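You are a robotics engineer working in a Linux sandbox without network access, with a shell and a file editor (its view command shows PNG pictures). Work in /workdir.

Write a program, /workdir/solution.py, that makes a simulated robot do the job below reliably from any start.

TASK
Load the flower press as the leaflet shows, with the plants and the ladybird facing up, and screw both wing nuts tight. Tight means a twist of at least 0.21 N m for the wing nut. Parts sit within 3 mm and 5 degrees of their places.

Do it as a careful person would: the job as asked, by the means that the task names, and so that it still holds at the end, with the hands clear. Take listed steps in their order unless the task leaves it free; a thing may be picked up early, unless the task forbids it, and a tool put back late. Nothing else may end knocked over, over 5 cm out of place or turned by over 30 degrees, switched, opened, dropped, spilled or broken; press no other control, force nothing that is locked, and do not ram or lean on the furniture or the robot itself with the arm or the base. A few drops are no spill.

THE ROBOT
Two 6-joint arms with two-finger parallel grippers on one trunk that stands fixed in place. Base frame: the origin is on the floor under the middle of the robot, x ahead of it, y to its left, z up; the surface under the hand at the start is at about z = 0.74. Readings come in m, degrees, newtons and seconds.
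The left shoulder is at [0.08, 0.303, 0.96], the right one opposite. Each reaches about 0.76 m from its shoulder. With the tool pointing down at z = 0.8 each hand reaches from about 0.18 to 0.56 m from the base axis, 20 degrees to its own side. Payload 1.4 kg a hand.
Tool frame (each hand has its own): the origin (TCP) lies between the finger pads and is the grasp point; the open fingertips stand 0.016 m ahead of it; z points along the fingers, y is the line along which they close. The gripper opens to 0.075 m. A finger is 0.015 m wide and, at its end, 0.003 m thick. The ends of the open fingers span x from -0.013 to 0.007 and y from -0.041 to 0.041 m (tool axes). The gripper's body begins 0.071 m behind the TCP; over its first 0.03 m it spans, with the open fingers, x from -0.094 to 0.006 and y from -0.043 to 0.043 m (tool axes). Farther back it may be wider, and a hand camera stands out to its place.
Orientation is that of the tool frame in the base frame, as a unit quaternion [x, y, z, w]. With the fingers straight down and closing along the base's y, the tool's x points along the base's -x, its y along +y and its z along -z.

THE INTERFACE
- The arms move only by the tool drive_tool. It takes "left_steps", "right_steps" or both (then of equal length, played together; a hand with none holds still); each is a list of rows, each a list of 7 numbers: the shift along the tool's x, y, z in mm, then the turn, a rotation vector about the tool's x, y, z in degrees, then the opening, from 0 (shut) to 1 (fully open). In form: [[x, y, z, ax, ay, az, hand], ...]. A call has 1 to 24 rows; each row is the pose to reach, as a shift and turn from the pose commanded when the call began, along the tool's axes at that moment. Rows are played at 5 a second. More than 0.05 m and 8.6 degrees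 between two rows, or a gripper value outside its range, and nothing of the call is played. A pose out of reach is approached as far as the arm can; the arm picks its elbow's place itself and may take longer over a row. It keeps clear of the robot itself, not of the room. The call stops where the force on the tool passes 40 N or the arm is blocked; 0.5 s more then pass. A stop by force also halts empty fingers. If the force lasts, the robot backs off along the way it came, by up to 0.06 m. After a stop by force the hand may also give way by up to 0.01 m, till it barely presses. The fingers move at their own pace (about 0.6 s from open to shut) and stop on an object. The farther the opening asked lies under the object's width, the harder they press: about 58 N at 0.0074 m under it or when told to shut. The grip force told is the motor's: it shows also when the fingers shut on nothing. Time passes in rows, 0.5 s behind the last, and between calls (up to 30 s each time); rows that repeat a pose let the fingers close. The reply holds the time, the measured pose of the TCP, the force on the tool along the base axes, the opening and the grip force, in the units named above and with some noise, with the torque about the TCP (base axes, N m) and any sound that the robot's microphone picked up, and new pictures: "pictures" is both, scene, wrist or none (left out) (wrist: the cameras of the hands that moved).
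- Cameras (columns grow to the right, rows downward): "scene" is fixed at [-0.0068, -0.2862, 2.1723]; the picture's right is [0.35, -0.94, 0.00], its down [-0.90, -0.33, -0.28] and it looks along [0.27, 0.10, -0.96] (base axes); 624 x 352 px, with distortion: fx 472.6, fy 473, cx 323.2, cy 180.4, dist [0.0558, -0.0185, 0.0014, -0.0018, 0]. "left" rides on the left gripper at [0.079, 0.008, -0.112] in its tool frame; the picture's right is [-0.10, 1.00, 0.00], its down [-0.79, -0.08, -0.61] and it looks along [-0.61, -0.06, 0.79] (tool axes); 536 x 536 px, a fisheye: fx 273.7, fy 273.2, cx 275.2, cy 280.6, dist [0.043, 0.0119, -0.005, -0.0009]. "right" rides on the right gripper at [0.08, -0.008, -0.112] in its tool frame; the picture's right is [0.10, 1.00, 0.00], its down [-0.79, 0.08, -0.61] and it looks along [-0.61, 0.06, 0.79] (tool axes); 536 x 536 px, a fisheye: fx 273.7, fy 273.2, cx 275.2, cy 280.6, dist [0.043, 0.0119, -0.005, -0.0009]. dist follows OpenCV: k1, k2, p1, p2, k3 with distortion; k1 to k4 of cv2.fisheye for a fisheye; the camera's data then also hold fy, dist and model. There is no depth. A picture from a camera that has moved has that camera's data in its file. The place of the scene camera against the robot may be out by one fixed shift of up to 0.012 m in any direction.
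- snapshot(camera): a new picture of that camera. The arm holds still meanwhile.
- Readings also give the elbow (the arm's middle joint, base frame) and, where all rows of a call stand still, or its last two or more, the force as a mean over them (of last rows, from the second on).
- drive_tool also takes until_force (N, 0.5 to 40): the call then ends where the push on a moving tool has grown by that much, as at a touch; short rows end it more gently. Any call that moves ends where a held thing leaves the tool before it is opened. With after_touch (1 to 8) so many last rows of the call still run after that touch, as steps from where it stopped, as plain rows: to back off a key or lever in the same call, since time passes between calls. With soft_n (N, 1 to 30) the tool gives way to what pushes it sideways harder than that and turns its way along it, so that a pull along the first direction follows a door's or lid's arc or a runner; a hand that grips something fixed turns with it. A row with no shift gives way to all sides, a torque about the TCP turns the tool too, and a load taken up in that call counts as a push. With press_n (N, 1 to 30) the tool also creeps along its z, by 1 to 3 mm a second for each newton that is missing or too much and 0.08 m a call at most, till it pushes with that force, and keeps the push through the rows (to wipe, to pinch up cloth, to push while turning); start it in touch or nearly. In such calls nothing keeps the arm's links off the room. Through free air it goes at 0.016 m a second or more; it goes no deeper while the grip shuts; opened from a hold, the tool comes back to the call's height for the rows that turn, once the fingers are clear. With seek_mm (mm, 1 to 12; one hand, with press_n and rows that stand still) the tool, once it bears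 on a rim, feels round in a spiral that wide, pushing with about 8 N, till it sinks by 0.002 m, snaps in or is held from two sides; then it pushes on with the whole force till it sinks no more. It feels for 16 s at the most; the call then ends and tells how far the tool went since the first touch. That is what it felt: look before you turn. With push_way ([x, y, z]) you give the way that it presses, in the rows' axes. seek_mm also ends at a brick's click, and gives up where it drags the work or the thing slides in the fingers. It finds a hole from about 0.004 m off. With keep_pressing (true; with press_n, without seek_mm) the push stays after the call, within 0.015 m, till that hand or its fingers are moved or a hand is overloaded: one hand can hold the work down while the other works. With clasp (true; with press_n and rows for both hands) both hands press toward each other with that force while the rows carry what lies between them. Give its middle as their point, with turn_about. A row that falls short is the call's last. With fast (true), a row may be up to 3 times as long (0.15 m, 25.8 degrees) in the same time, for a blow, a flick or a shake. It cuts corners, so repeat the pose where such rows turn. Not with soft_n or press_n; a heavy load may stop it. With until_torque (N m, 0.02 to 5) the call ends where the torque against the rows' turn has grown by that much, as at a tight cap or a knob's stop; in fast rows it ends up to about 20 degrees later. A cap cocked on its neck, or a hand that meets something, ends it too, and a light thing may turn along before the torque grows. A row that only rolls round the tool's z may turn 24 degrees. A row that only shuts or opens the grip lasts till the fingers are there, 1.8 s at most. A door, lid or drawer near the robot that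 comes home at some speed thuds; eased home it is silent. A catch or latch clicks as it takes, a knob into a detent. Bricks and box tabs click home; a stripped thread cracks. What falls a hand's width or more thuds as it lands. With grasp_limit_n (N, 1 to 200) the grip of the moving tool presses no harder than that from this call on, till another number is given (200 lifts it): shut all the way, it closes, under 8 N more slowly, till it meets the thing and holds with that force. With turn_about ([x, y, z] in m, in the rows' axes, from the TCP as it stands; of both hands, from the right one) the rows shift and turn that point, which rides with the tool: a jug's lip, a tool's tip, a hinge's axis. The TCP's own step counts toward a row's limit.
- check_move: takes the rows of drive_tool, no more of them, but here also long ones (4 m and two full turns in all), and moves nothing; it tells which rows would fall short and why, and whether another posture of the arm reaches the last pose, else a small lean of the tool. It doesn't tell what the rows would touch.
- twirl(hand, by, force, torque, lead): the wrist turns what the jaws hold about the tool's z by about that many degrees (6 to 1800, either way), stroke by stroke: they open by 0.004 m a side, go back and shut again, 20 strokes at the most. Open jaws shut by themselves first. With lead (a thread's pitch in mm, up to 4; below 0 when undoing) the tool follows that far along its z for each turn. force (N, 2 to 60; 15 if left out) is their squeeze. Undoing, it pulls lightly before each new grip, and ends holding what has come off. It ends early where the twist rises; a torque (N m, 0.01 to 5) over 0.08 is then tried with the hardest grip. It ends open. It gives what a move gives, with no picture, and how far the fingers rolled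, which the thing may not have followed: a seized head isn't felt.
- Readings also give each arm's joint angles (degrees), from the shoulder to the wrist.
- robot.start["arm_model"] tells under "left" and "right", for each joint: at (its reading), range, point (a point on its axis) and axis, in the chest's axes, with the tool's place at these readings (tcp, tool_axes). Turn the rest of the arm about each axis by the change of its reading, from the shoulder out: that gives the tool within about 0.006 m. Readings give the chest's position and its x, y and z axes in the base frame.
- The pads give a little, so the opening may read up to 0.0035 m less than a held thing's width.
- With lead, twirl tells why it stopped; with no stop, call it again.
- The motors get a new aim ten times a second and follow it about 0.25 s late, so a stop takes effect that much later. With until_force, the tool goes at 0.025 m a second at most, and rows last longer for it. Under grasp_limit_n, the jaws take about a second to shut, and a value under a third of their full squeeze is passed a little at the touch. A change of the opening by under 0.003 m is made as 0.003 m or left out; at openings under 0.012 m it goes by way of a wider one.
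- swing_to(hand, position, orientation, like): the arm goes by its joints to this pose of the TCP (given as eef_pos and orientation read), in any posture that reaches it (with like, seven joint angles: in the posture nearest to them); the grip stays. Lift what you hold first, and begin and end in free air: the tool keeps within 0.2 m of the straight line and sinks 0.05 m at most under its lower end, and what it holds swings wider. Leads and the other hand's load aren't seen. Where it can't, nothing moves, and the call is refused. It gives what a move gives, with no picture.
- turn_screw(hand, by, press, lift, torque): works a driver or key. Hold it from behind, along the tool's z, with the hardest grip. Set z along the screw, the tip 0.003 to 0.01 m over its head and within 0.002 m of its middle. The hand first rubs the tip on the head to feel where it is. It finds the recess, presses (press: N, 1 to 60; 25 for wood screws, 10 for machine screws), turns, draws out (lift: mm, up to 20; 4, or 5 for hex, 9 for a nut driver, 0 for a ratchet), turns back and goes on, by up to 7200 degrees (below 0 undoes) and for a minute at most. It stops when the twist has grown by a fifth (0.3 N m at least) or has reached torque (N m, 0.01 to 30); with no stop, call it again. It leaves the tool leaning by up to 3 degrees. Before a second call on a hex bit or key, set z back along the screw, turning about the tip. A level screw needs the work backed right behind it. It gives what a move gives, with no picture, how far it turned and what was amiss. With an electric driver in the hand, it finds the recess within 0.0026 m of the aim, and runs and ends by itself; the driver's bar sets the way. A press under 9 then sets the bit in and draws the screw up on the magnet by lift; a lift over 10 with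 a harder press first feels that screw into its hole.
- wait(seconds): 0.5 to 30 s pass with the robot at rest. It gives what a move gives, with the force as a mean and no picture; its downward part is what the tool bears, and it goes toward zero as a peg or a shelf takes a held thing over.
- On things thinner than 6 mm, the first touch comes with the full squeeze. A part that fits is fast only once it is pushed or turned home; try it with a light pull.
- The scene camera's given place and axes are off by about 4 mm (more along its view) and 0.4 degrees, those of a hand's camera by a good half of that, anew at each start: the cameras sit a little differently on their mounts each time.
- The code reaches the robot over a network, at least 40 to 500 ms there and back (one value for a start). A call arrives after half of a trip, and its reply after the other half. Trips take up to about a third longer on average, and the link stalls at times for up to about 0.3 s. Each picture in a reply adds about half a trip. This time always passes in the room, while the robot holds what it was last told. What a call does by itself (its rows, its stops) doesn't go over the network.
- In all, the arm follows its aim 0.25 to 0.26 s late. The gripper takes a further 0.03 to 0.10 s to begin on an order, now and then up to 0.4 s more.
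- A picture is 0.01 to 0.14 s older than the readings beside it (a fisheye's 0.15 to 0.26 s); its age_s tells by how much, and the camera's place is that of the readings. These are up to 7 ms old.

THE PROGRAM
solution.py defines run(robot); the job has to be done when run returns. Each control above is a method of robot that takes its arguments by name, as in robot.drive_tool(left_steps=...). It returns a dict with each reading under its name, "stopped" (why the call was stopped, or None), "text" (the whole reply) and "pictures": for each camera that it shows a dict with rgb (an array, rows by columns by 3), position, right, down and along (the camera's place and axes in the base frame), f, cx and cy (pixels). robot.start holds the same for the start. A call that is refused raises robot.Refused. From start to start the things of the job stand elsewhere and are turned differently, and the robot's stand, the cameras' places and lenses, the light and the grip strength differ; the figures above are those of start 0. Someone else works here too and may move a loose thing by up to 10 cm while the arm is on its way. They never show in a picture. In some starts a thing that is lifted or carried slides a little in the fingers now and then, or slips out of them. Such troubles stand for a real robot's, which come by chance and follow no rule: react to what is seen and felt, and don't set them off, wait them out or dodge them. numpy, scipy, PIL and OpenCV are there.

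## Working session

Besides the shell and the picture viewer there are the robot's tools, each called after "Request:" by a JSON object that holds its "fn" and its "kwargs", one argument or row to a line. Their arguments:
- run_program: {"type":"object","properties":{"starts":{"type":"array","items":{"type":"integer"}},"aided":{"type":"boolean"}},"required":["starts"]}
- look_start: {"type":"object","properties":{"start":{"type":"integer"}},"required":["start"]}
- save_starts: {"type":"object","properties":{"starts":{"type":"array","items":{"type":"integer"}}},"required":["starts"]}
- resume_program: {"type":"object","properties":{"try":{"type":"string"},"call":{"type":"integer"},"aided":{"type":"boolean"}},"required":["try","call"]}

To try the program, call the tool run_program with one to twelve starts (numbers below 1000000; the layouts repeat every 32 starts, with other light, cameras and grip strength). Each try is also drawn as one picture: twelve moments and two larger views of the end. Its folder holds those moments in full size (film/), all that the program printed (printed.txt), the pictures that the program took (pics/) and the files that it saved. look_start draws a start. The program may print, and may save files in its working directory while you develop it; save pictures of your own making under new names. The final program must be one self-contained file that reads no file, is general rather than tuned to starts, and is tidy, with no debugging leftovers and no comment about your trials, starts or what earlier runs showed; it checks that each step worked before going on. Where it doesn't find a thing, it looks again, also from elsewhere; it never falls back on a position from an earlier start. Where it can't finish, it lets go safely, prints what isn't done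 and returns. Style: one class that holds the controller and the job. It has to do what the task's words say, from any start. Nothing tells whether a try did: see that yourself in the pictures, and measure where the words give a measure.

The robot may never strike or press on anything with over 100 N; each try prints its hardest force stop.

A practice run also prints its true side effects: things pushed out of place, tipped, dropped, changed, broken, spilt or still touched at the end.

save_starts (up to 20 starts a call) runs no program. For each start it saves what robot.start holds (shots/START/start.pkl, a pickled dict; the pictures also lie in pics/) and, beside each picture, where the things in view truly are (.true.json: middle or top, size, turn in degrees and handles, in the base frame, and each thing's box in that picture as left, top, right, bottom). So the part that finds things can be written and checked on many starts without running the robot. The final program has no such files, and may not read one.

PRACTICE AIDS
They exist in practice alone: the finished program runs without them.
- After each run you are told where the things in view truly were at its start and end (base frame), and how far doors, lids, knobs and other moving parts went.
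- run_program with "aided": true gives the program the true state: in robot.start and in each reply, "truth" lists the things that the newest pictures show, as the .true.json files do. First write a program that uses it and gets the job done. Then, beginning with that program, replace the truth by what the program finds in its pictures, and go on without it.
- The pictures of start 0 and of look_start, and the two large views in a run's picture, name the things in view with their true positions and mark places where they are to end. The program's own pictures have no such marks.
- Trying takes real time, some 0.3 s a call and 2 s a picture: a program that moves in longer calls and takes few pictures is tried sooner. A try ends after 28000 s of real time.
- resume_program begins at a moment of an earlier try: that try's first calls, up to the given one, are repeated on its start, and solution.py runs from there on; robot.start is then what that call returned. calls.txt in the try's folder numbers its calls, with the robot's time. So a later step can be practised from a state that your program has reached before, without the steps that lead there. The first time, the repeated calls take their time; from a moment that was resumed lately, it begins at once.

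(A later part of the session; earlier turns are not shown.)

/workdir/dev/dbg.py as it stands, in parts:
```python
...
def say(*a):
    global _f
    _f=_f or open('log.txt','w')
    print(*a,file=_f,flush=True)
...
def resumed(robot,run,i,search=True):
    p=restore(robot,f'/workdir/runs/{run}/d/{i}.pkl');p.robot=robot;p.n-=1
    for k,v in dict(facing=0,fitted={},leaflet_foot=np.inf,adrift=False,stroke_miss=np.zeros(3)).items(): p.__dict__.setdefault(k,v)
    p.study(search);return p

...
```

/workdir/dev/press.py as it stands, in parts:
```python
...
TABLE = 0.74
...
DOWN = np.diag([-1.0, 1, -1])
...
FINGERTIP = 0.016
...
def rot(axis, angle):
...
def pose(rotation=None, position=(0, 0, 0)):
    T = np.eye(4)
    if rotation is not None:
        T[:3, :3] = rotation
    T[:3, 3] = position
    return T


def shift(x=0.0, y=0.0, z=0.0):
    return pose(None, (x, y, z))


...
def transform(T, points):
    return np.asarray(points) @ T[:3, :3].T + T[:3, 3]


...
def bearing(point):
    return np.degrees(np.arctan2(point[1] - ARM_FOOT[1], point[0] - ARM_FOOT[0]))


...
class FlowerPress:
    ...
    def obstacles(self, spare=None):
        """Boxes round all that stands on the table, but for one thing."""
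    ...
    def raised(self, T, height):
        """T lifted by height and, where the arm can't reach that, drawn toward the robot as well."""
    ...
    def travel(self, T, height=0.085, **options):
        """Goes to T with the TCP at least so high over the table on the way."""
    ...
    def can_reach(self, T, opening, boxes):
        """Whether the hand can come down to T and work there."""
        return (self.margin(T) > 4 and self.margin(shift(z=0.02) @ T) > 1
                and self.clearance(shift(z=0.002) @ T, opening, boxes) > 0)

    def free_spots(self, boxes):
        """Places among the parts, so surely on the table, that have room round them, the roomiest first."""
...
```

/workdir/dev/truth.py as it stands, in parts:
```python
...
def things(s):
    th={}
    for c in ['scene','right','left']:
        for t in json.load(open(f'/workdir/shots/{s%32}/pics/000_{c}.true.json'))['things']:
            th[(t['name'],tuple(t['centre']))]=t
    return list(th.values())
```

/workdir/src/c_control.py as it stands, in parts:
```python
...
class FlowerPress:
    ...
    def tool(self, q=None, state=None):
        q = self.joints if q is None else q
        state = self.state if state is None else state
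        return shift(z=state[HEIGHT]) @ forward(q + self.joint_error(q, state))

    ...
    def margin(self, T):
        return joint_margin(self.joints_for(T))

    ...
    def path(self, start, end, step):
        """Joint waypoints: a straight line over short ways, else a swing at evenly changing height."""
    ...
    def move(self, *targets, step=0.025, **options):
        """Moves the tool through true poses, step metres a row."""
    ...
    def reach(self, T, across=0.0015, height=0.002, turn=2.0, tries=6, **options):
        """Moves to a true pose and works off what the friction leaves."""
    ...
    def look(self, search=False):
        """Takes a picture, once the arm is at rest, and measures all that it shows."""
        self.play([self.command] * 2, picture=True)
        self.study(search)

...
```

```bash
cd /workdir && cat src/f_nuts.py; cat dev/dbg.py; cat dev/lg.sh
```

```text
    # ------------------------------------------------------------ finding nuts

    def spot_nuts(self):
        """Updates the list of loose nuts from the newest picture."""
        view = self.view
        eye = view.camera[:3, 3]
        for nut in self.nuts:
            T = inverse(view.camera) @ nut.pose
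            points = transform(T, NUT_POINTS)
            shown = not is_hidden(view, project(view, points)).any() and 0 < points[:, 2].min() < 0.3
            nut.seen = False if shown else None
            if shown and points[:, 2].min() < 0.17:
                nut.fit = fit_nut(view, T, pose_doubt(4, 0.0015), (8, 5, 3))
                if nut.fit.match > 0.65 and nut.fit.score > 0.75:
                    nut.pose, nut.seen, nut.sure, nut.misses = view.camera @ nut.fit.pose, True, True, 0
        top, spots = TABLE + self.stack_height(), []
        if self.base is not None:
            to_press = inverse(self.slab_pose(self.base))
            spots = [spot for spot in brass_spots(view, top)
                     if (abs(transform(to_press, spot)[:2]) < [LENGTH / 2 + 0.003, WIDTH / 2 + 0.003]).all()]
        on_press = [(spot - eye) / np.linalg.norm(spot - eye) for spot in spots]
        spots += [spot for spot in brass_spots(view, TABLE)
                  if all(sight @ (spot - eye) < 0.9999 * np.linalg.norm(spot - eye) for sight in on_press)]
        for spot in spots:
            if any(np.linalg.norm(self.on_bolt(side, 0)[:3, 3] - spot) < 0.02 for side in self.fitted):
                continue
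            known = [nut for nut in self.nuts if np.linalg.norm(transform(nut.pose, NUT_MIDDLE) - spot) < 0.018]
            if any(nut.seen for nut in known):
                continue
            fit = lying_nut(view, spot)
            T = view.camera @ fit.pose
            if fit.match < 0.45 or fit.score < 0.6 or fit.seen.mean() < 0.9:
                continue
            nut = known[0] if known else SimpleNamespace(kind="nut", eye=eye, sure=False)
            self.nuts += [] if known else [nut]
            nut.pose, nut.fit, nut.seen, nut.misses = T, fit, True, 0
            nut.sure = nut.sure or np.linalg.norm(eye - nut.eye) > 0.05 or np.linalg.norm(eye - spot) < 0.2
        for nut in self.nuts:
            nut.misses += nut.seen is False
        self.nuts = [nut for nut in self.nuts if nut.misses < (2 if nut.sure else 1)]

    def measure_held_nut(self):
        """Measures how the nut in the hand lies before the camera, and hides what it covers."""
        nut = self.held
        fits = [fit_nut(self.view, nut.in_camera @ shift(z=WING_GRIP) @ pose(rot("x", swing)) @ shift(z=-WING_GRIP),
                        pose_doubt([10, 4, 4], 0.002)) for swing in (0, -20, 20)]
        nut.fit = max(fits, key=lambda fit: fit.match + 0.5 * fit.score)
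        nut.seen = nut.fit.match > 0.4 and nut.fit.score > 0.55
        if nut.seen:
            nut.in_camera = nut.fit.pose
        for part in NUT_PARTS:
            hide(self.view, transform(nut.in_camera, part), 2)

    def measure_fitted_nut(self, nut):
        """Measures a nut on its bolt, whichever way its wings stand, and hides what it covers."""
        view = self.view
        nut.seen = None
        T = inverse(view.camera) @ self.on_bolt(nut.side, nut.height)
        if T[2, 3] < 0.4 * np.linalg.norm(T[:3, 3]) or T[2, 3] > 0.45:
            return
        guesses = [T @ pose(rot("z", angle)) for angle in range(0, 180, 12)]
        guesses.sort(key=lambda guess: -nut_match(view, guess, slide=True)[0])
        nut.fit = max((fit_nut(view, guess, pose_doubt([2, 2, 8], 0.002), (8, 5, 3)) for guess in guesses[:2]),
                      key=lambda fit: fit.match + 0.5 * fit.score)
        if nut.fit.seen.mean() > 0.4:
            nut.seen = bool(nut.fit.match > 0.5 and nut.fit.score > 0.6 and tilt(view.camera @ nut.fit.pose) < 12)
        for part in NUT_PARTS:
            hide(view, transform(nut.fit.pose if nut.seen else guesses[0], part), 2 if nut.seen else 4)

    # ------------------------------------------------------------ handling nuts

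    @staticmethod
    def nut_grip(T, flip, lean):
        """The tool pose that pinches the wing tips of a nut at T, leaning about the line between them."""
        R = rot("z", heading(T) + 90 + flip) @ rot("y", lean) @ DOWN
        point = transform(T, [0, 0, WING_GRIP])
        tips = np.array([(x, 0, FINGERTIP) for x in (0.001, -0.008)]) @ R.T
        floor = transform(T, NUT_POINTS)[:, 2].min()
        for depth in np.arange(0.008, 0, -0.0005):
            position = point - R @ [-0.0035 - 0.25 * depth, 0, FINGERTIP - depth]
            if position[2] + tips[:, 2].min() > floor:
                break
        return pose(R, position)

    def can_reach(self, T, opening, boxes):
        """Whether the hand can come down to T and work there."""
        return (self.margin(T) > 4 and self.margin(shift(z=0.02) @ T) > 1
                and self.clearance(shift(z=0.002) @ T, opening, boxes) > 0)

    def free_spots(self, boxes):
        """Places among the parts, so surely on the table, that have room round them, the roomiest first."""
        spots = np.array([(x, y, TABLE) for x in np.arange(0.24, 0.56, 0.02) for y in np.arange(-0.6, 0, 0.02)
                          if self.on_table((x, y), 0.015)])
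        room = np.min([box_distance(box, spots) for box in boxes], axis=0)
        merit = np.minimum(room, 0.07) - 0.3 * abs(np.hypot(*(spots - ARM_FOOT)[:, :2].T) - 0.36)
        chosen = []
        for k in np.argsort(-merit):
            if room[k] > 0.03 and all(np.linalg.norm(spots[k] - other) > 0.045 for other in chosen):
                chosen.append(spots[k])
        return chosen[:8]

    def plan_righting(self, T, boxes, spots):
        """A grip on a nut at T and a pose to let go at, from which it settles with its wings up."""
        side = np.sign(np.cross(T[:3, 2], [0, 0, 1]) @ T[:3, 0])
        tipped = tilt(T)
        for left, lean, flip in itertools.product((10, 20, 28), (-40, 30, -35, 25, -45, -30, 20, -25), (0, 180)):
            grasp = self.nut_grip(T, flip, lean)
            if grasp[:2, 2] @ T[:2, 2] > 0 or not self.can_reach(grasp, NUT_OPENING, boxes):
                continue
            wings = rot("z", heading(T))
            righted = wings @ rot("x", side * min(tipped - left, 90 - left)) @ wings.T @ T[:3, :3]
            options = []
            for spot, turn in itertools.product(spots, range(0, 360, 20)):
                R = rot("z", turn) @ righted
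                place = pose(R, spot - [0, 0, (NUT_POINTS @ R[2]).min()]) @ inverse(T) @ grasp
                if self.margin(place) > 10 and self.can_reach(place, NUT_OPENING, boxes):
                    options.append((abs(self.joints_for(place) - self.joints_for(grasp)).sum(), place))
                if len(options) > 12:
                    break
            if options:
                return SimpleNamespace(flip=flip, lean=lean, place=min(options, key=lambda option: option[0])[1])
        return None

    def plan_transfer(self, T, boxes, spots):
        """A grip on a nut at T and a pose that sets it down, lying as before, where it is easy to handle."""
        middle = transform(T, NUT_MIDDLE)
        floor = transform(T, NUT_POINTS)[:, 2].min()
        for lean, flip in itertools.product((0, -10, 10, -20, 20, -30, 30, -40), (0, 180)):
            grasp = self.nut_grip(T, flip, lean)
            if not self.can_reach(grasp, NUT_OPENING, boxes):
                continue
            for spot, turn in itertools.product(spots[:4], range(0, 360, 30)):
                carry = pose(rot("z", turn), spot) @ shift(-middle[0], -middle[1], -floor)
                if (self.margin(carry @ grasp) > 8 and self.can_reach(carry @ grasp, NUT_OPENING, boxes)
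                        and (tilt(T) < 20 or self.plan_righting(carry @ T, boxes, spots[:3]))):
                    return SimpleNamespace(flip=flip, lean=lean, place=carry @ grasp)
        return None

    def pick_nut(self, nut, flip, lean):
        """Pinches a nut by its wing tips and lifts it; tells whether it is in the hand."""
        planned = nut.pose
        above = self.raised(self.nut_grip(planned, flip, lean), 0.025)
        self.travel(above, grip=NUT_OPENING / FULL_OPENING)
        self.look(search=True)
        if nut.seen and nut.pose[:2, 0] @ planned[:2, 0] < 0:
            nut.pose = nut.pose @ pose(rot("z", 180))
        if not nut.seen or np.linalg.norm(untwist(inverse(planned) @ nut.pose) / np.repeat([0.4, 0.012], 3)) > 1:
            return False
        grasp = self.nut_grip(nut.pose, flip, lean)
        if self.margin(grasp) < 1:
            return False
        self.lower_onto(grasp)
        nut.in_camera = inverse(self.camera()) @ nut.pose @ pose(rot("z", flip))
        if abs(self.set_grip(0, NUT_SQUEEZE, 7) - WING_SPAN) > 0.005:
            self.set_grip(NUT_OPENING)
            self.move(above, step=0.01)
            return False
        self.held = nut
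        self.nuts = [other for other in self.nuts if other is not nut]
        self.move(self.raised(self.tool(), 0.02), step=0.006)
        self.look()
        return True

    def holds_nut(self):
        return abs(self.reply["right_width"] - WING_SPAN) < 0.005

    def put_nut_down(self, place):
        """Sets the held nut down so that it just touches the table, and lets go."""
        if self.travel(self.raised(place, 0.02)) and self.holds_nut():
            self.look()
            lowest = transform(place @ self.mount() @ self.held.in_camera, NUT_POINTS)[:, 2].min()
            self.lower_onto(shift(z=TABLE - lowest) @ place, 0.005)
        self.let_go(NUT_OPENING)

    def take_nut(self):
        """Gets a nut into the hand with its wings up, first standing it up on the table if it lies."""
        near = None
        for _ in range(20):
            nuts = self.search(lambda: [nut for nut in self.nuts if nut.sure and not nut.misses], near)
            if not nuts:
                raise RuntimeError("a wing nut can't be found")
            here = self.tool()[:3, 3]
            nut = min(nuts, key=lambda nut: 10 * (tilt(nut.pose) > 20) + np.linalg.norm(nut.pose[:3, 3] - here))
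            boxes, upright, near = self.obstacles(nut), tilt(nut.pose) < 20, nut.pose[:2, 3]
            grasps = {flip: self.nut_grip(nut.pose, flip, SCREW_LEAN) for flip in (0, 180)}
            flips = [flip for flip in grasps if upright and self.can_reach(grasps[flip], NUT_OPENING, boxes)]
            if flips:
                if self.pick_nut(nut, max(flips, key=lambda flip: self.margin(grasps[flip])), SCREW_LEAN):
                    return nut
                continue
            spots = self.free_spots(boxes)
            plan = not upright and self.plan_righting(nut.pose, boxes, spots) or self.plan_transfer(nut.pose, boxes, spots)
            if not plan:
                raise RuntimeError("a wing nut can't be got at")
            if self.pick_nut(nut, plan.flip, plan.lean):
                self.put_nut_down(plan.place)
                near = self.tool()[:2, 3]
                self.look(search=True)
        raise RuntimeError("a wing nut couldn't be stood up")
import sys,pickle,os;sys.path.insert(0,'/workdir/dev')
from press import *
import press
np.set_printoptions(precision=2,suppress=True,linewidth=190,floatmode='fixed',sign=' ')
_f=None
def say(*a):
    global _f
    _f=_f or open('log.txt','w')
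    print(*a,file=_f,flush=True)
def show(T): return '(%.1f %.1f %.1f | h%.2f rx%.2f ry%.2f)'%(*(T[:3,3]*1e3),heading(T),np.degrees(np.arcsin(T[2,1])),-np.degrees(np.arcsin(T[2,0])))
def shown(T): return '(%.1f %.1f %.1f | h%.1f tilt %.1f roll %.1f)'%(*(T[:3,3]*1e3),heading(T),tilt(T),np.degrees(np.arcsin(T[2,0])))
def draw(view,rgb,fits,scale=2):
    im=cv2.resize(np.asarray(rgb)[:,:,::-1],None,fx=scale,fy=scale,interpolation=cv2.INTER_CUBIC).copy()
    cs,_=cv2.findContours(cv2.resize(view.hidden,None,fx=scale,fy=scale,interpolation=0),cv2.RETR_LIST,1);cv2.drawContours(im,cs,-1,(255,0,255),1)
    for f in fits:
        for u,g,s in zip(project(view,transform(f.pose,f.edges[:,:3])),f.good,f.seen):
            if s: cv2.circle(im,tuple(np.round((u+.5)*scale-.5).astype(int)),1,(0,255,0) if g else (0,0,255),-1)
    return im
TRACE={'pick_nut','put_nut_down','plan_transfer','load_sheet','slide_sheet','sits_on_press','pick_sheet','thread_sheet','start_nut','has_caught','height_over_press','tighten','run_down','return_to_nut','move_press','put_away','turn_nut','resume_command','fasten','read_facing','check_press','survey'}
class Dbg(FlowerPress):
    n=0;calls=0;verbose=False
    def take_reply(s,r):
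        super().take_reply(r);s.calls+=1
        snd=[l for l in r['text'].split('\n') if 'sound' in l or 'heard' in l]
        if s.verbose or r['stopped'] or snd: say('  call',s.calls,'t',r['time'],'tool',show(s.tool()@pose(DOWN)),'w',r['right_width'],'F',r['right_contact_force'],r['right_ft_torque'][2],(r['stopped'] or '')[:70],snd or '')
    def take_view(s):
        pre={k:v for k,v in s.__dict__.items() if k not in('robot','view')}
        os.makedirs('d',exist_ok=True);s.n+=1
        pickle.dump(pre,open(f'd/{s.n}.pkl','wb'))
        for b in s.slabs+list(s.fitted.values()): b.fit=None
        super().take_view()
    def read_twist(s,nut):
        t=super().read_twist(nut);say('   twist %.2f Fz %.0f h %.1f'%(t,s.reply['right_contact_force'][2],heading(s.tool())));return t
    def study(s,search):
        super().study(search)
        L=s.slabs+[n for n in s.nuts if search and n.seen]+([s.held] if s.held is not None else [])+list(s.fitted.values())
        fits=[b.fit for b in L if getattr(b,'fit',None) is not None]
        fits+=[f.sheet for f in fits if hasattr(f,'sheet')]
        cv2.imwrite(f'd/{s.n}.jpg',draw(s.view,s.reply['pictures']['right']['rgb'],fits))
        ex=''
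        if s.base is not None:
            B=s.slab_pose(s.base);ex='B %.0f %.0f %.0f'%(*B[:2,3]*1e3,heading(B))
            for n in [s.held]+list(s.fitted.values()):
                if n is not None and n.kind=='nut' and n.seen and hasattr(n,'side'):
                    W=s.camera()@n.fit.pose;d=(W[:3,3]-s.on_bolt(n.side,0)[:3,3])*1e3
                    if np.linalg.norm(W[:3,3]-s.tool()[:3,3])<.06: ex+=' n-b %.1f %.1f %.1f tilt %.0f'%(*d,tilt(W))+(' miss %.1f %.1f %.1f'%tuple(1e3*(s.tool()[:3,3]-s.nut_grip(n.pose,0 if n.pose[:2,1]@s.tool()[:2,0]<0 else 180,SCREW_LEAN)[:3,3])) if n is not s.held else '')
        say('PIC',s.n,'c',s.calls,'t%.0f'%s.reply['time'],' '.join('%s:%s%s'%(b.kind[:4],str(b.seen)[0],'(%.2f,%.0f)'%(b.fit.score,getattr(b.fit,'surprise',100*getattr(b.fit,'match',-.01))) if getattr(b,'fit',None) is not None else '') for b in L if b.seen is not None or b is s.base),ex,*true_nuts(s.reply))
    def __getattribute__(s,n):
        f=object.__getattribute__(s,n)
        if n in TRACE:
            def g(*a,**k):
                n in('turn_nut','height_over_press','sits_on_press','has_caught','pick_sheet','thread_sheet') or say('>',n,s.calls,*[getattr(x,'kind',x if isinstance(x,(str,int,float)) else '') for x in a]);r=f(*a,**k)
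                say('<',n,s.calls,r if not isinstance(r,SimpleNamespace) else {k:(show(v) if isinstance(v,np.ndarray) and v.shape==(4,4) else v) for k,v in r.__dict__.items()});return r
            return g
        return f
    def report(s):
        for b in s.nuts: say('    nut',shown(b.pose),b.sure,b.misses)
        for b in s.slabs: say('   ',b.kind,show(s.slab_pose(b)))
        say('   off',s.state[OFFSET],'sag',s.state[SAG],'play',s.state[PLAY],'\n   mount',s.state[MOUNT]*[57.3,57.3,57.3,1e3,1e3,1e3],'+-',np.sqrt(np.diag(s.covariance))[MOUNT]*[57.3,57.3,57.3,1e3,1e3,1e3],'h %.1f'%(s.state[HEIGHT]*1e3),'lag',s.lag[0],s.lag[1])
def flat(x,y,z,yaw,pitch=0,roll=0): return pose(rot('z',yaw)@rot('y',pitch)@rot('x',roll)@DOWN,(x,y,z))
def load(run,i,cls=FlowerPress,study=True,search=False):
    p=cls.__new__(cls);p.__dict__.update(pickle.load(open(f'/workdir/runs/{run}/d/{i}.pkl','rb')))
    if study: FlowerPress.study(p,search)
    return p
def plan(p,T,z,size,pitch):
    xs,ys=(np.arange(-s/2,s/2,pitch) for s in size)
    P=transform(T,np.dstack([*np.meshgrid(xs,-ys),np.full((len(ys),len(xs)),z)]))
    return sample(np.ascontiguousarray(p.reply['pictures']['right']['rgb'][:,:,::-1]),project(p.view,transform(inverse(p.view.camera),P)),cv2.INTER_CUBIC)
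def restore(robot,path):
    p=Dbg(robot) if 'right' in (robot.start.get('pictures') or {}) else Dbg.__new__(Dbg)
    p.__dict__.update(pickle.load(open(path,'rb')));p.robot=robot
    return p
def dump(p,name='end.pkl'):
    pickle.dump({k:v for k,v in p.__dict__.items() if k not in('robot','view')},open(name,'wb'))
def left_to(robot,point,bearing,dist=.09,z=.805,up=1):
    zz=np.array([np.cos(np.radians(bearing)),np.sin(np.radians(bearing)),0.]);zz=zz*np.cos(.2)+[0,0,-np.sin(.2)]
    y=np.array([0,0,up*1.]);y-=zz*(y@zz);y/=np.linalg.norm(y);x=np.cross(y,zz)
    q=Rotation.from_matrix(np.array([x,y,zz]).T).as_quat();P=np.array([*point[:2],z])-dist*zz*[1,1,0]
    r=robot.swing_to(hand='left',position=[*map(float,P+[0,0,.06])],orientation=[*map(float,q)])
    return robot.swing_to(hand='left',position=[*map(float,P)],orientation=[*map(float,q)])
_k=[0]
def side(robot,point,tag=''):
    pic=robot.snapshot(camera='left')['pictures']['left'];_k[0]+=1
    C=pose(np.array([pic['right'],pic['down'],pic['along']]).T,pic['position'])
    v=SimpleNamespace(focal=np.array([pic['f'],pic['fy']]),centre=np.array([pic['cx'],pic['cy']]),dist=np.array(pic['dist']))
    d=np.array(point)-C[:3,3];d[2]=0;d/=np.linalg.norm(d);r=np.cross(d,[0,0,1])
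    a,b=np.meshgrid(np.arange(-180,180)*2e-4,np.arange(180,-180,-1)*2e-4)
    P=np.array(point)+a[...,None]*r+b[...,None]*[0,0,1]
    im=sample(np.ascontiguousarray(pic['rgb'][:,:,::-1]),project(v,transform(inverse(C),P)),cv2.INTER_CUBIC)
    cv2.putText(im,'%d %s'%(_k[0],tag),(4,16),0,.5,(0,255,255),1);cv2.imwrite('side%02d.png'%_k[0],im);cv2.imwrite('sidefull.png',pic['rgb'][:,:,::-1])
def true_nuts(reply,base=[None]):
    L=reply.get('truth') or []
    for t in L:
        if t['name']=='flower press base': base[0]=t
    out=[]
    if base[0] is None: return out
    b=base[0];B=pose(rot('z',b['yaw']),(*b['centre'][:2],TABLE))
    for t in L:
        if t['name']=='wing nut':
            c=np.array(t['centre']);bolts=transform(B,[(-HOLE_X,0,BOLT_TOP),(HOLE_X,0,BOLT_TOP)]);k=np.linalg.norm(bolts-c,axis=1).argmin()
            if np.linalg.norm(bolts[k]-c)<.06: out.append('TRUE dxy %s foot %.0f top %.0f yaw %s tilt %s base %s %s'%((c-bolts[k])[:2]*1e3,1e3*(t['foot_top_z'][0]-.785),1e3*(t['foot_top_z'][1]-.785),t['yaw'],t.get('tilt'),b['centre'][:2],b['yaw']))
    return out
def loads(p):
    q=p.joints;c=backward(p.command);r=p.reply;T=forward(q)
    def fn(x):
        U=forward(x);return np.r_[U[:3,3],Rotation.from_matrix(U[:3,:3]@T[:3,:3].T).as_rotvec()]
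    J=jacobian(fn,q,1e-4)[1]*57.2958
    F=r.get('right_mean force') or r['right_contact_force']
    return '     d %s tau %s F %s M %s'%(c-q if c is not None else None,-J.T@np.r_[F,r['right_ft_torque']],np.array(F),np.array(r['right_ft_torque']))
def resumed(robot,run,i,search=True):
    p=restore(robot,f'/workdir/runs/{run}/d/{i}.pkl');p.robot=robot;p.n-=1
    for k,v in dict(facing=0,fitted={},leaflet_foot=np.inf,adrift=False,stroke_miss=np.zeros(3)).items(): p.__dict__.setdefault(k,v)
    p.study(search);return p

def whole(robot):
    import traceback,time
    p=Dbg(robot);t0=time.time()
    try: p.run()
    except Exception:
        say(traceback.format_exc());print(traceback.format_exc()[-400:])
    p.report();dump(p);print(p.stack,p.calls,p.n,'%.0f s'%(time.time()-t0))
#!/bin/bash
# lg.sh RUN [from] [to]: condensed log
grep -v "^< turn_nut.*True\|resume_command\|^   twist\|^< fasten\|^< load_sheet\|^< height_over" /workdir/runs/$1/log.txt | awk '/^> run_down/{r=1} /^< run_down/{r=0} !(r&&/^PIC/&&!/:F/)' | sed 's/^PIC //' | cut -c1-${W:-150} | sed -n "${2:-1},${3:-400}p"
```

```bash
cd /workdir && cat src/g_screw.py
```

```text
    # ------------------------------------------------------------ bringing the press within reach

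    def on_bolt(self, side, height, press=None):
        """The pose of a nut with its foot so high over a bolt's top and its wings where a stroke begins."""
        point = transform(self.slab_pose(self.base) if press is None else press, [side * HOLE_X, 0, BOLT_TOP + height])
        return pose(rot("z", bearing(point) + 5), point)

    def stroke_margin(self, side, press=None):
        """The least joint margin of a half turn round a bolt."""
        start = self.on_bolt(side, 0.004, press)
        return min(self.margin(self.nut_grip(start @ pose(rot("z", -angle)), 0, SCREW_LEAN)) for angle in range(0, 181, 45))

    def is_free_for_press(self, T, room):
        points = transform(T, slab_points(17, room) + [0, 0, 0.001])
        return all(box_distance(box, points).min() > 0 for box in self.obstacles(self.base))

    def press_grip(self, goal):
        """A pose in the press's frame that pinches its long sides both where it stands and at a goal, or None."""
        here, boxes, others = self.slab_pose(self.base), self.obstacles(), self.obstacles(self.base)
        for _, grip in self.sheet_grips(-0.004, (0,)):
            if (all(self.margin(shift(z=z) @ T @ grip) > 3 for T in (here, goal) for z in (0, 0.022))
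                    and self.clearance(here @ grip, SHEET_OPENING, boxes) > 0
                    and self.clearance(goal @ grip, SHEET_OPENING, others) > 0):
                return grip
        return None

    def move_press(self, goal, grip):
        """Pinches the press by its long sides and sets it down at a goal."""
        planned = self.slab_pose(self.base)
        self.travel(self.raised(planned @ grip, 0.055), grip=SHEET_OPENING / FULL_OPENING)
        self.look()
        here = self.slab_pose(self.base)
        if self.base.seen and np.linalg.norm(here[:3, 3] - planned[:3, 3]) < 0.01:
            self.reach(self.raised(here @ grip, 0.04), 0.002, 0.004, 2, step=0.008)
            self.reach(here @ grip, 0.002, 0.002, 2, 3, step=0.005)
            if abs(self.set_grip(0, SHEET_SQUEEZE, 7) - WIDTH) < 0.004:
                lift = shift(z=0.022)
                self.move(lift @ here @ grip, lift @ goal @ grip, step=0.006, learn=False)
                self.lower_onto(shift(z=-0.001) @ goal @ grip, 0.004)
                self.place_slab(self.base, goal, 0.004, 3.0)
                self.base.along = goal[:2, 0]
            self.let_go(SHEET_OPENING, 0.055)
        self.find_press()

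    def bring_within_reach(self, side):
        """Moves the press, no more than need be, if the hand can't turn a nut on this bolt where it stands."""
        for _ in range(4):
            if self.stroke_margin(side) > 9:
                return
            here, steps = self.slab_pose(self.base), np.arange(-0.2, 0.201, 0.01)
            moves = sorted(itertools.product(steps, steps, range(-90, 91, 15)),
                           key=lambda move: np.hypot(move[0], move[1]) + 0.001 * abs(move[2]))
            for x, y, turn in moves:
                goal = shift(x, y) @ here @ pose(rot("z", turn))
                radii = np.hypot(*(transform(goal, [(-HOLE_X, 0, 0), (HOLE_X, 0, 0)]) - ARM_FOOT)[:, :2].T)
                if (0.24 < radii.min() and radii.max() < 0.495 and self.on_table(goal[:2, 3], 0.02)
                        and all(self.on_table(point, -0.02) for point in transform(goal, slab_points(2)))
                        and self.is_free_for_press(goal, 0.008) and self.stroke_margin(side, goal) > 14):
                    grip = self.press_grip(goal)
                    if grip is not None:
                        self.move_press(goal, grip)
                        break
            else:
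                break
        if self.stroke_margin(side) < 3:
            raise RuntimeError("a bolt is out of the hand's reach")

    def put_press_back(self, home):
        for _ in range(3):
            error = untwist(inverse(home) @ self.slab_pose(self.base))
            if np.linalg.norm(error[3:]) < 0.035 and abs(np.degrees(error[2])) < 20:
                return
            goals = [home @ twist(share * error) for share in (0.15, 0.3, 0.45, 0.0)]
            goals = [goal for goal in goals if self.is_free_for_press(goal, 0.003) and self.press_grip(goal) is not None]
            if not goals:
                return
            self.move_press(goals[0], self.press_grip(goals[0]))

    # ------------------------------------------------------------ screwing

    def bear_down(self, T, start, end, **options):
        """Changes the force with which the hand presses down at T."""
        return self.follow([self.joints_for(T)] * 3, rest=1, press=np.linspace(start, end, 4)[1:], **options)

    def turn_range(self, nut, tool, most):
        """How far the hand at a tool pose can turn a nut clockwise."""
        in_nut = inverse(nut.pose) @ tool
        angle = 0
        while angle < most and self.margin(nut.pose @ pose(rot("z", -angle - 5)) @ in_nut) > 3:
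            angle += 5
        return min(angle, most)

    def read_twist(self, nut):
        """The torque against a clockwise turn about a nut's axis."""
        lever = self.tool()[:3, 3] - nut.pose[:3, 3]
        return self.reply["right_ft_torque"][2] + np.cross(lever, self.reply["right_contact_force"])[2]

    def turn_nut(self, nut, by, **options):
        """Turns the gripped nut clockwise about its axis while pressing it down; tells whether it ran freely."""
        start = self.tool()
        in_nut = inverse(nut.pose) @ start
        by = self.turn_range(nut, start, by)
        angles = np.linspace(0, by, int(np.ceil(by / 7.9)) + 1)[1:]
        free = self.bear_down(start, 0, RUN_PRESS) and by > 0 and self.follow(
            [self.joints_for(nut.pose @ pose(rot("z", -angle)) @ in_nut) for angle in angles],
            rest=0, press=RUN_PRESS, **options)
        if free:
            nut.idle_twists.append(self.read_twist(nut))
        nut.pose = nut.pose @ pose(rot("z", wrap(heading(self.tool()) - heading(start) + 90) - 90))
        self.bear_down(nut.pose @ in_nut, RUN_PRESS * free, 0)
        return free

    def height_over_press(self, nut):
        """How high the held nut is over the press's underside, whether the press stands or hangs from it."""
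        self.play([self.command] * 2, picture=True)
        self.take_view()
        standing = self.expect(self.base)[0]
        hanging = shift(*nut.in_camera[:3, 3] - transform(standing, [nut.side * HOLE_X, 0, BOLT_TOP - 0.002])) @ standing
        fits = [self.fit_stack(T, pose_doubt(3, 0.004), (8, 5, 3)) for T in (standing, hanging)]
        fits = [fit for fit in fits if fit is not None and fit.valid]
        if not fits or not nut.seen:
            return np.nan
        return (inverse(max(fits, key=lambda fit: fit.score).pose) @ nut.in_camera)[2, 3]

    def has_caught(self, nut):
        """Pulls lightly: a nut that has caught its thread takes the press along."""
        start, before = self.tool(), self.height_over_press(nut)
        self.move(self.raised(start, 0.009), step=0.003, learn=False)
        lift = self.tool()[2, 3] - start[2, 3]
        if not self.height_over_press(nut) - before < lift / 2:
            return False
        self.move(start, step=0.003, learn=False)
        return True

    def start_nut(self, nut, side):
        """Sets the held nut on a bolt and turns it until its thread has caught; tells whether it has."""
        def target(height):
            return shift(*nudge) @ self.on_bolt(side, height) @ inverse(self.mount() @ nut.in_camera)

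        def misfit(tool):
            error = untwist(inverse(self.on_bolt(side, 0.003)) @ shift(*-nudge) @ tool @ self.mount() @ nut.in_camera)
            return np.r_[np.degrees(error[:3]) / [2.5, 2.5, 6], error[3:] / [0.0006, 0.0006, 0.002]]

        nut.side, nut.idle_twists = side, []
        for attempt in range(8):
            nudge = 0.001 * (attempt > 1) * np.array([np.cos(2.4 * attempt), np.sin(2.4 * attempt), 0])
            swing = np.degrees(np.arcsin((self.mount() @ nut.in_camera)[0, 2]))
            if not self.holds_nut() or abs(swing - SCREW_LEAN) > 15 or min(self.margin(target(z)) for z in (0, 0.005)) < 1:
                return False
            self.travel(self.raised(target(0), 0.02))
            self.look(search=True)
            if not self.base.seen:
                self.find_press()
                continue
            if self.holds_nut() and self.margin(target(0.003)) > 1:
                self.move(target(0.003), step=0.003)
                self.settle(misfit, 3)
                self.look()
            if not (self.holds_nut() and nut.seen and self.base.seen):
                continue
            self.settle(misfit, 6)
            self.move(target(-0.002), step=0.001, learn=False)
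            nut.pose = pose(rot("z", heading(self.camera() @ nut.in_camera)), (self.camera() @ nut.in_camera)[:3, 3])
            self.turn_nut(nut, 180)
            caught = self.has_caught(nut)
            self.place_slab(self.base, self.slab_pose(self.base), 0.004, 3.0)
            if caught:
                return True
        return False

    def turn_back(self, nut):
        """Opens the hand, turns it back round the nut on its bolt, and looks."""
        self.set_grip(STROKE_OPENING, rows=1)
        back = 180 * np.floor((wrap(heading(self.on_bolt(nut.side, 0)) - heading(nut.pose) - 90) + 110) / 180)
        turns = np.linspace(0, back, int(back / 12) + 1)[1:] if back > 0 else [0]
        waypoints = [self.joints_for(shift(*-self.stroke_miss * turn / 180)
                                     @ self.nut_grip(nut.pose @ pose(rot("z", turn)), 0, SCREW_LEAN)) for turn in turns]
        if min(map(joint_margin, waypoints)) < 0:
            nut.seen = None
            return
        self.place_slab(self.base, self.slab_pose(self.base), 0.002, 2.0 + 4 * (self.adrift or not self.base.seen))
        self.follow(waypoints, rest=5, learn=False, fast=True, picture=True)
        self.study(False)
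        if nut.seen and back > 0:
            self.stroke_miss += 0.5 * np.clip(self.tool()[:3, 3] - self.stroke_grip(nut)[:3, 3], -0.004, 0.004)

    def stroke_grip(self, nut):
        """Of the two ways to grip a nut on its bolt, the one that leaves the most room to turn it."""
        ahead = wrap(heading(nut.pose) - heading(self.on_bolt(nut.side, 0)) + 70, 180) - 70
        nut.pose = pose(rot("z", heading(self.on_bolt(nut.side, 0)) + ahead), nut.pose[:3, 3])
        return self.nut_grip(nut.pose, 0, SCREW_LEAN)

    def return_to_nut(self, nut):
        """Backs off, finds the press, and comes down round the nut again; tells whether it is still on its bolt."""
        self.let_go(STROKE_OPENING)
        self.find_press()
        self.bring_within_reach(nut.side)
        for turn in (0, -60, -120):
            above = self.raised(self.nut_grip(self.on_bolt(nut.side, 0) @ pose(rot("z", turn)), 0, SCREW_LEAN), 0.03)
            self.travel(above, grip=STROKE_OPENING / FULL_OPENING)
            self.look()
            if nut.seen:
                self.travel(self.raised(self.stroke_grip(nut), 0.03))
                self.move(self.stroke_grip(nut), step=0.005)
                self.look()
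            if nut.seen:
                return True
        return False

    def tighten(self, nut):
        """Turns the gripped nut slowly while pressing it down hard; returns the twist that it came to bear."""
        start = self.tool()
        in_nut, idle = inverse(nut.pose) @ start, np.median(nut.idle_twists or [0.06])
        goal, force, twists = start, TIGHT_PRESS + 6, [0.0]
        self.bear_down(start, 0, force)
        for angle in np.arange(3, self.turn_range(nut, start, 60), 3):
            force = np.clip(force + 0.5 * (TIGHT_PRESS - self.reply["right_contact_force"][2]), TIGHT_PRESS, 46)
            goal = nut.pose @ pose(rot("z", -angle)) @ in_nut
            if not self.follow([self.joints_for(goal)], rest=2, press=force):
                force = 0
                break
            twists.append(self.read_twist(nut) - idle)
            if min(twists[-2:]) > TIGHT + 0.07 or (angle > 20 and max(twists) < 0.08):
                break
        nut.pose = nut.pose @ pose(rot("z", heading(self.tool()) - heading(start)))
        self.bear_down(nut.pose @ in_nut, force, 0)
        return np.max(np.minimum(twists, [0, *twists[:-1]]))

    def run_down(self, nut):
        """Screws a nut that has caught down its bolt, half a turn at a time, and tight; tells whether it is."""
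        self.held, self.fitted[nut.side] = None, nut
        nut.height, nut.twist, seated = -0.002, 0.0, False
        for _ in range(30):
            before = heading(self.slab_pose(self.base))
            self.turn_back(nut)
            if not (nut.seen and self.base.misses < 2 and self.stroke_margin(nut.side) > 1) and not self.return_to_nut(nut):
                del self.fitted[nut.side]
                return False
            nut.height = np.clip(nut.pose[2, 3] - TABLE - BOLT_TOP, -0.008, 0)
            seated = seated or abs(wrap(heading(self.slab_pose(self.base)) - before)) > 10
            grip = self.stroke_grip(nut)
            miss = untwist(inverse(grip) @ self.tool())
            if np.linalg.norm(miss[3:]) > 0.002 or abs(np.degrees(miss[2])) > 4:
                self.reach(grip, tries=2, step=0.008)
            if abs(self.set_grip(0, STROKE_SQUEEZE, 4) - WING_SPAN) > 0.004:
                continue
            if not seated:
                end = heading(self.on_bolt(nut.side, 0)) - 180
                seated = not self.turn_nut(nut, wrap(heading(nut.pose) - end - 110) + 110, until_torque=0.12)
                continue
            nut.twist = max(nut.twist, self.tighten(nut))
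            if nut.twist > TIGHT + 0.03:
                self.let_go(STROKE_OPENING)
                self.place_slab(self.base, self.slab_pose(self.base), 0.005, 5.0)
                return True
            seated = nut.twist > 0.08
        raise RuntimeError("a wing nut doesn't get tight")

    def fasten(self, side):
        for _ in range(6):
            self.find_press()
            self.bring_within_reach(side)
            nut = self.take_nut()
            if self.start_nut(nut, side):
                if self.run_down(nut):
                    return
            else:
                self.put_away()
        raise RuntimeError("a wing nut doesn't go onto its bolt")

    # ------------------------------------------------------------ the job

    def put_away(self):
        """Lays whatever the hand holds on a free part of the table."""
        if self.held is not None and self.reply["right_width"] > 0.02:
            boxes, held = self.obstacles(), self.mount() @ self.held.in_camera
            is_nut = self.held.kind == "nut"
            for spot, turn in itertools.product(self.free_spots(boxes), range(0, 360, 20)):
                place = pose(rot("z", turn), spot) @ inverse(held)
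                if (self.margin(place) > 10 and self.can_reach(place, FULL_OPENING, boxes)
                        and (is_nut or self.is_free_for_press(place @ held, 0.003))):
                    self.travel(self.raised(place, 0.02))
                    self.lower_onto(place, 0.005)
                    break
        self.let_go(min(self.reply["right_width"] + 0.014, FULL_OPENING))

    def check_press(self):
        """Looks whether the loaded press stands with both nuts down on the ladybird board."""
        unseen = set(self.fitted)
        for turn in (0, 50, -50, 90):
            if unseen:
                self.find_press(turn)
                unseen -= {side for side, nut in self.fitted.items()
                           if nut.seen and nut.pose[2, 3] < TABLE + self.stack_height() + 0.004}
        if unseen:
            raise RuntimeError("a wing nut isn't seen down on the board")

    def do_job(self):
        self.park_left_hand()
        self.survey()
        self.choose_way_round()
        for kind in LEAFLET:
            self.load_sheet(kind)
        self.read_facing()
        home = self.slab_pose(self.base)
        for side in sorted((-1, 1), key=lambda side: -self.stroke_margin(side)):
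            self.fasten(side)
        self.find_press()
        self.put_press_back(home)
        self.check_press()

    def run(self):
        try:
            self.do_job()
            print("The press is loaded; its wing nuts bore %s N m."
                  % " and ".join("%.2f" % nut.twist for nut in self.fitted.values()))
        except (RuntimeError, self.robot.Refused) as trouble:
            tight = sum(nut.twist > TIGHT for nut in self.fitted.values())
            print("Not done: %s. %d of 5 sheets are loaded and %d of 2 wing nuts are tight."
                  % (trouble, len(self.stack), tight))
            self.put_away()
        self.travel(pose(DOWN, (0.32, -0.35, TABLE + 0.2)))


def run(robot):
    FlowerPress(robot).run()
```

```bash
cd /workdir && cat solution.py; cat dev/truth.py | head -40; ls runs | tail -8; ls dev; cat dev/sub.py
```

```text
import sys;sys.path.insert(0,'/workdir/dev')
from dbg import *
import traceback,time
def run(robot):
    p=resumed(robot,'031_start39',36);p.verbose=True
    try:
        nut=min(p.nuts,key=lambda n:n.pose[0,3]);say(shown(nut.pose))
        if nut.pose[:2,1]@p.tool()[:2,0]<0 and 0: nut.pose=nut.pose@pose(rot('z',180))
        g=min((p.nut_grip(nut.pose,f,-40) for f in (0,180)),key=lambda g:np.linalg.norm(untwist(inverse(g)@p.tool())))
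        say('grasp',show(g@pose(DOWN)),'nut in tool',transform(inverse(g)@nut.pose,[[-.016,0,.013],[.016,0,.013],[0,0,0]])*1e3)
        p.lower_onto(g);p.play([p.command]*2,picture=True);p.study(True);say(loads(p))
        say('nut in tool',transform(inverse(p.tool())@nut.pose,[[-.016,0,.013],[.016,0,.013],[0,0,0]])*1e3)
        for w in (.04,.035,.031,.027):
            p.set_grip(w,40,3);p.play([p.command]*2,picture=True);p.study(False)
    except Exception:
        say(traceback.format_exc());print(traceback.format_exc()[-300:])
import json
def things(s):
    th={}
    for c in ['scene','right','left']:
        for t in json.load(open(f'/workdir/shots/{s%32}/pics/000_{c}.true.json'))['things']:
            th[(t['name'],tuple(t['centre']))]=t
    return list(th.values())
028_start0
029_start0
030_start0
031_start39
031_start40
031_start41
031_start50
032_start39
__pycache__
build.py
cal1.py
cal2.py
cal3.py
cam.py
col.py
dbg.py
f1.py
f2.py
far.py
fit0.py
h1.py
kin.py
kin0.py
lay.py
lg.sh
mont.py
n1.py
n2.py
n3.py
n4.py
n5.py
press.py
pull.py
ramp.py
reach.py
rob.py
sh.py
show.py
sides.py
sub.py
t1.py
t2.py
tab.py
truth.py
vis.py
z1.py
def sub(f,a,b):
    f='/workdir/src/'+[n for n in __import__('os').listdir('/workdir/src') if n.startswith(f+'_')][0]
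    s=open(f).read();assert s.count(a)==1,(f,s.count(a),a);open(f,'w').write(s.replace(a,b))
def between(f,a,b,new):
    f='/workdir/src/'+[n for n in __import__('os').listdir('/workdir/src') if n.startswith(f+'_')][0]
    s=open(f).read();i=s.index(a);j=s.index(b,i) if b else len(s);open(f,'w').write(s[:i]+new+s[j:])
```

```bash
cd /workdir && python - <<'E'
import sys;sys.path.insert(0,'dev')
from truth import *
import numpy as np
for s in range(32):
    print(s,[(np.round(t['centre'],3).tolist(),t.get('tilt'),t['yaw'],t['foot_top_z']) for t in things(s) if t['name']=='wing nut'])
E
cat > solution.py <<'E'
import sys;sys.path.insert(0,'/workdir/dev')
from dbg import *
import traceback,time
def run(robot):
    p=resumed(robot,'031_start39',36)
    try:
        boxes=p.obstacles();spots=p.free_spots(boxes);say(spots)
        for lean in (0,-15,-25,-33,-40,-45,15,30,40,0):
            for spot,turn in itertools.product(spots,(0,30,-30,60,-60,90,-90,120,-120,150,-150,180)):
                R=rot('z',bearing(spot)+turn)@rot('y',lean)@DOWN
                tips=np.array([(x,0,FINGERTIP) for x in (.001,-.008)])@R.T
                T=pose(R,spot-[0,0,tips[:,2].min()])
                if p.margin(T)>10 and p.can_reach(T,.048,boxes): break
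            else:
                say('none',lean);continue
            p.travel(p.raised(T,.02),grip=.048/.075);p.look()
            p.reach(shift(z=.008)@T,.003,.001,1.5);p.look()
            zs=[]
            for d in np.arange(.007,-.006,-.001):
                p.move(shift(z=d)@T,step=.002,learn=False)
                t=p.tool();zs.append(((transform(t,[(x,y,FINGERTIP) for x in (.001,-.008) for y in (-.024,.024)])[:,2].min()-TABLE)*1e3,p.reply['right_contact_force'][2]))
            say('LEAN',lean,turn,'tool x up %.1f y up %.1f'%tuple(np.degrees(np.arcsin(t[2,:2]))),' '.join('%.1f/%.0f'%z for z in zs))
            p.look()
            p.move(p.raised(T,.02))
    except Exception:
        say(traceback.format_exc());print(traceback.format_exc()[-300:])
E
```

```text
0 [([0.588, -0.135, 0.747], 90, -91.0, [0.74, 0.754]), ([0.302, -0.557, 0.747], 90, -14.0, [0.74, 0.754])]
1 [([0.285, -0.207, 0.747], 90, 81.0, [0.74, 0.754]), ([0.3, -0.582, 0.747], 90, -177.0, [0.74, 0.754])]
2 [([0.441, -0.483, 0.747], 90, -164.0, [0.74, 0.754]), ([0.603, -0.313, 0.747], 90, -94.0, [0.74, 0.754])]
3 [([0.431, -0.233, 0.747], 90, 138.0, [0.74, 0.754]), ([0.51, -0.228, 0.747], 90, 115.0, [0.74, 0.754])]
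4 [([0.534, -0.22, 0.747], 90, 94.0, [0.74, 0.754]), ([0.507, -0.347, 0.747], 90, 172.0, [0.74, 0.754])]
5 [([0.373, -0.35, 0.747], 90, -8.0, [0.74, 0.754]), ([0.413, -0.529, 0.747], 90, 87.0, [0.74, 0.754])]
6 [([0.511, -0.195, 0.747], 90, -81.0, [0.74, 0.754]), ([0.565, -0.231, 0.747], 90, -41.0, [0.74, 0.754])]
7 [([0.368, -0.286, 0.747], 90, -150.0, [0.74, 0.754]), ([0.429, -0.387, 0.747], 90, -75.0, [0.74, 0.754])]
8 [([0.498, -0.37, 0.747], 90, 27.0, [0.74, 0.754]), ([0.482, -0.266, 0.747], 90, -149.0, [0.74, 0.754])]
9 [([0.364, -0.124, 0.747], 90, -43.0, [0.74, 0.754]), ([0.465, -0.597, 0.747], 90, 99.0, [0.74, 0.754])]
10 [([0.525, -0.23, 0.747], 90, 141.0, [0.74, 0.754]), ([0.579, -0.272, 0.747], 90, -179.0, [0.74, 0.754])]
11 [([0.336, -0.318, 0.747], 90, 147.0, [0.74, 0.754]), ([0.418, -0.345, 0.747], 90, -178.0, [0.74, 0.754])]
12 [([0.42, -0.241, 0.747], 90, 21.0, [0.74, 0.754]), ([0.495, -0.313, 0.747], 90, 72.0, [0.74, 0.754])]
13 [([0.587, -0.466, 0.747], 90, -81.0, [0.74, 0.754]), ([0.345, -0.341, 0.747], 90, -61.0, [0.74, 0.754])]
14 [([0.397, -0.613, 0.747], 90, -91.0, [0.74, 0.754]), ([0.356, -0.528, 0.747], 90, -135.0, [0.74, 0.754])]
15 [([0.332, -0.512, 0.747], 90, 0.0, [0.74, 0.754]), ([0.617, -0.352, 0.747], 90, 76.0, [0.74, 0.754])]
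16 [([0.524, -0.183, 0.747], 90, -126.0, [0.74, 0.754]), ([0.318, -0.345, 0.747], 90, 99.0, [0.74, 0.754])]
17 [([0.308, -0.215, 0.747], 90, -176.0, [0.74, 0.754]), ([0.47, -0.263, 0.747], 90, 130.0, [0.74, 0.754])]
18 [([0.371, -0.282, 0.747], 90, 10.0, [0.74, 0.754]), ([0.367, -0.408, 0.747], 90, -96.0, [0.74, 0.754])]
19 [([0.385, -0.223, 0.747], 90, -17.0, [0.74, 0.754]), ([0.679, -0.311, 0.747], 90, 112.0, [0.74, 0.754])]
20 [([0.636, -0.202, 0.747], 90, -52.0, [0.74, 0.754]), ([0.487, -0.439, 0.747], 90, -6.0, [0.74, 0.754])]
21 [([0.323, -0.472, 0.747], 90, 40.0, [0.74, 0.754]), ([0.349, -0.387, 0.747], 90, 25.0, [0.74, 0.754])]
22 [([0.411, -0.049, 0.747], 90, 75.0, [0.74, 0.754]), ([0.508, -0.364, 0.747], 90, 12.0, [0.74, 0.754])]
23 [([0.355, -0.439, 0.747], 90, -69.0, [0.74, 0.754]), ([0.338, -0.521, 0.747], 90, 19.0, [0.74, 0.754])]
24 [([0.287, -0.299, 0.747], 90, -144.0, [0.74, 0.754]), ([0.244, -0.46, 0.747], 90, 138.0, [0.74, 0.754])]
25 [([0.289, -0.517, 0.747], 90, 135.0, [0.74, 0.754]), ([0.317, -0.609, 0.747], 90, -6.0, [0.74, 0.754])]
26 [([0.625, -0.364, 0.747], 90, 92.0, [0.74, 0.754]), ([0.414, -0.233, 0.747], 90, -149.0, [0.74, 0.754])]
27 [([0.353, -0.545, 0.747], 90, 82.0, [0.74, 0.754]), ([0.462, -0.292, 0.747], 90, -11.0, [0.74, 0.754])]
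28 [([0.327, -0.392, 0.747], 90, 71.0, [0.74, 0.754]), ([0.387, -0.6, 0.747], 90, -152.0, [0.74, 0.754])]
29 [([0.444, -0.22, 0.747], 90, 114.0, [0.74, 0.754]), ([0.566, -0.273, 0.747], 90, 171.0, [0.74, 0.754])]
30 [([0.324, -0.594, 0.747], 90, 128.0, [0.74, 0.754]), ([0.307, -0.168, 0.747], 90, -4.0, [0.74, 0.754])]
31 [([0.42, -0.139, 0.747], 90, 179.0, [0.74, 0.754]), ([0.566, -0.379, 0.747], 90, -77.0, [0.74, 0.754])]
```

Request:
{"fn": "resume_program", "kwargs": {
  "try": "031_start39",
  "call": 181
}}

```text
start 39: the program ran to its end; ended at 750 s after 199 calls; force stops 0; side effects: none; picture: runs/033_start39/film.png
truly, at the start (base frame, m): flower press base middle [0.549, -0.205, 0.762], turned -154.0 degrees; daisy blotter middle [0.459, -0.044, 0.753], turned -90.0 degrees; corrugated card middle [0.509, -0.402, 0.754], turned -101.0 degrees; fern blotter middle [0.598, -0.42, 0.753], turned -101.0 degrees; corrugated card middle [0.369, -0.044, 0.754], turned -90.0 degrees; ladybird board middle [0.549, -0.044, 0.756], turned -90.0 degrees; wing nut middle [0.368, -0.286, 0.747], turned -150.0 degrees; wing nut middle [0.429, -0.387, 0.747], turned -75.0 degrees; stubby screwdriver middle [0.333, 0.271, 0.792], turned 86.0 degrees; cross screw middle [0.333, 0.37, 0.752], turned 90.0 degrees; cross screw middle [0.333, 0.33, 0.752], turned 110.0 degrees; fittings stand middle [0.333, 0.379, 0.758], turned -90.0 degrees; name plate middle [0.333, 0.475, 0.762], turned -90.0 degrees; dinosaur stand middle [0.464, 0.42, 0.748], turned -90.0 degrees; tail spike piece middle [0.432, 0.185, 0.768], turned 0.0 degrees; orange rib middle [0.478, 0.185, 0.793], turned 0.0 degrees
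truly, at the end (base frame, m): flower press base middle [0.547, -0.206, 0.762], turned -154.0 degrees; daisy blotter middle [0.547, -0.205, 0.755], turned -154.0 degrees; corrugated card middle [0.547, -0.207, 0.759], turned 26.0 degrees; fern blotter middle [0.546, -0.205, 0.762], turned -154.0 degrees; corrugated card middle [0.548, -0.205, 0.766], turned -154.0 degrees; ladybird board middle [0.547, -0.206, 0.772], turned -154.0 degrees; wing nut middle [0.368, -0.286, 0.747], turned -150.0 degrees; wing nut middle [0.429, -0.387, 0.747], turned -75.0 degrees; drying rest middle [0.459, -0.044, 0.746], turned -90.0 degrees; stubby screwdriver middle [0.333, 0.271, 0.792], turned 86.0 degrees; cross screw middle [0.333, 0.37, 0.752], turned 90.0 degrees; cross screw middle [0.333, 0.33, 0.752], turned 110.0 degrees; fittings stand middle [0.333, 0.379, 0.758], turned -90.0 degrees; name plate middle [0.333, 0.475, 0.762], turned -90.0 degrees; dinosaur stand middle [0.464, 0.42, 0.748], turned -90.0 degrees; tail spike piece middle [0.432, 0.185, 0.768], turned 0.0 degrees
```

```bash
cd /workdir && grep -v "^PIC" runs/033_start39/log.txt | cut -c1-220
```

```text
[array([ 0.40, -0.18,  0.74]), array([ 0.42, -0.24,  0.74]), array([ 0.44, -0.32,  0.74]), array([ 0.46, -0.16,  0.74]), array([ 0.56, -0.30,  0.74]), array([ 0.50, -0.32,  0.74]), array([ 0.52, -0.16,  0.74])]
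LEAN 0 0 tool x up -0.1 y up 0.0 5.8/2 6.1/-2 4.9/1 5.3/0 2.8/3 3.0/1 1.3/2 0.7/2 0.7/2 0.5/4 0.5/5 0.4/5 0.4/5
LEAN -15 0 tool x up -14.9 y up 0.1 6.8/2 6.7/2 6.0/2 4.8/2 3.3/2 2.4/3 2.4/5 2.4/5 2.3/7 2.2/7 2.2/8 2.1/9 2.1/10
LEAN -25 0 tool x up -24.9 y up 0.0 5.6/2 7.4/-0 4.9/1 6.8/2 3.4/3 3.3/3 3.2/4 3.1/6 3.1/6 3.0/6 2.9/10 2.9/11 2.8/12
LEAN -33 0 tool x up -33.0 y up 0.0 6.6/2 5.4/2 5.1/1 4.1/3 4.1/3 4.1/6 4.0/7 3.9/8 3.9/10 3.7/13 3.8/12 3.8/15 3.8/15
LEAN -40 0 tool x up -40.3 y up -0.0 6.4/3 6.2/2 6.1/4 6.0/6 5.9/8 5.8/9 5.8/12 5.7/11 5.6/17 5.5/17 5.4/20 5.4/22 5.4/20
LEAN -45 0 tool x up -46.1 y up 0.1 7.1/-0 6.6/2 5.3/5 5.3/5 5.4/7 5.4/9 5.2/13 5.2/13 5.1/14 5.1/17 4.8/19 4.9/19 4.9/20
LEAN 15 0 tool x up 14.7 y up 0.2 8.2/1 7.2/1 5.8/1 5.5/1 4.2/2 2.7/1 1.9/1 1.3/3 1.4/2 1.4/4 1.3/5 1.3/3 1.1/4
LEAN 30 60 tool x up 30.2 y up 0.2 7.6/0 5.3/1 5.6/0 5.2/2 3.9/2 2.4/2 2.3/3 2.3/3 2.3/4 2.2/3 1.9/4 1.9/4 1.7/6
LEAN 40 90 tool x up 39.8 y up -0.0 7.3/2 7.3/2 4.6/2 4.5/3 4.4/5 4.4/4 4.3/5 4.3/6 4.2/6 4.1/6 4.1/6 3.9/6 4.0/8
LEAN 0 0 tool x up -0.1 y up 0.0 7.5/2 5.8/1 4.6/1 4.5/1 3.4/2 3.0/1 1.9/3 1.9/4 1.8/4 1.8/4 1.8/5 1.8/4 1.7/7
```

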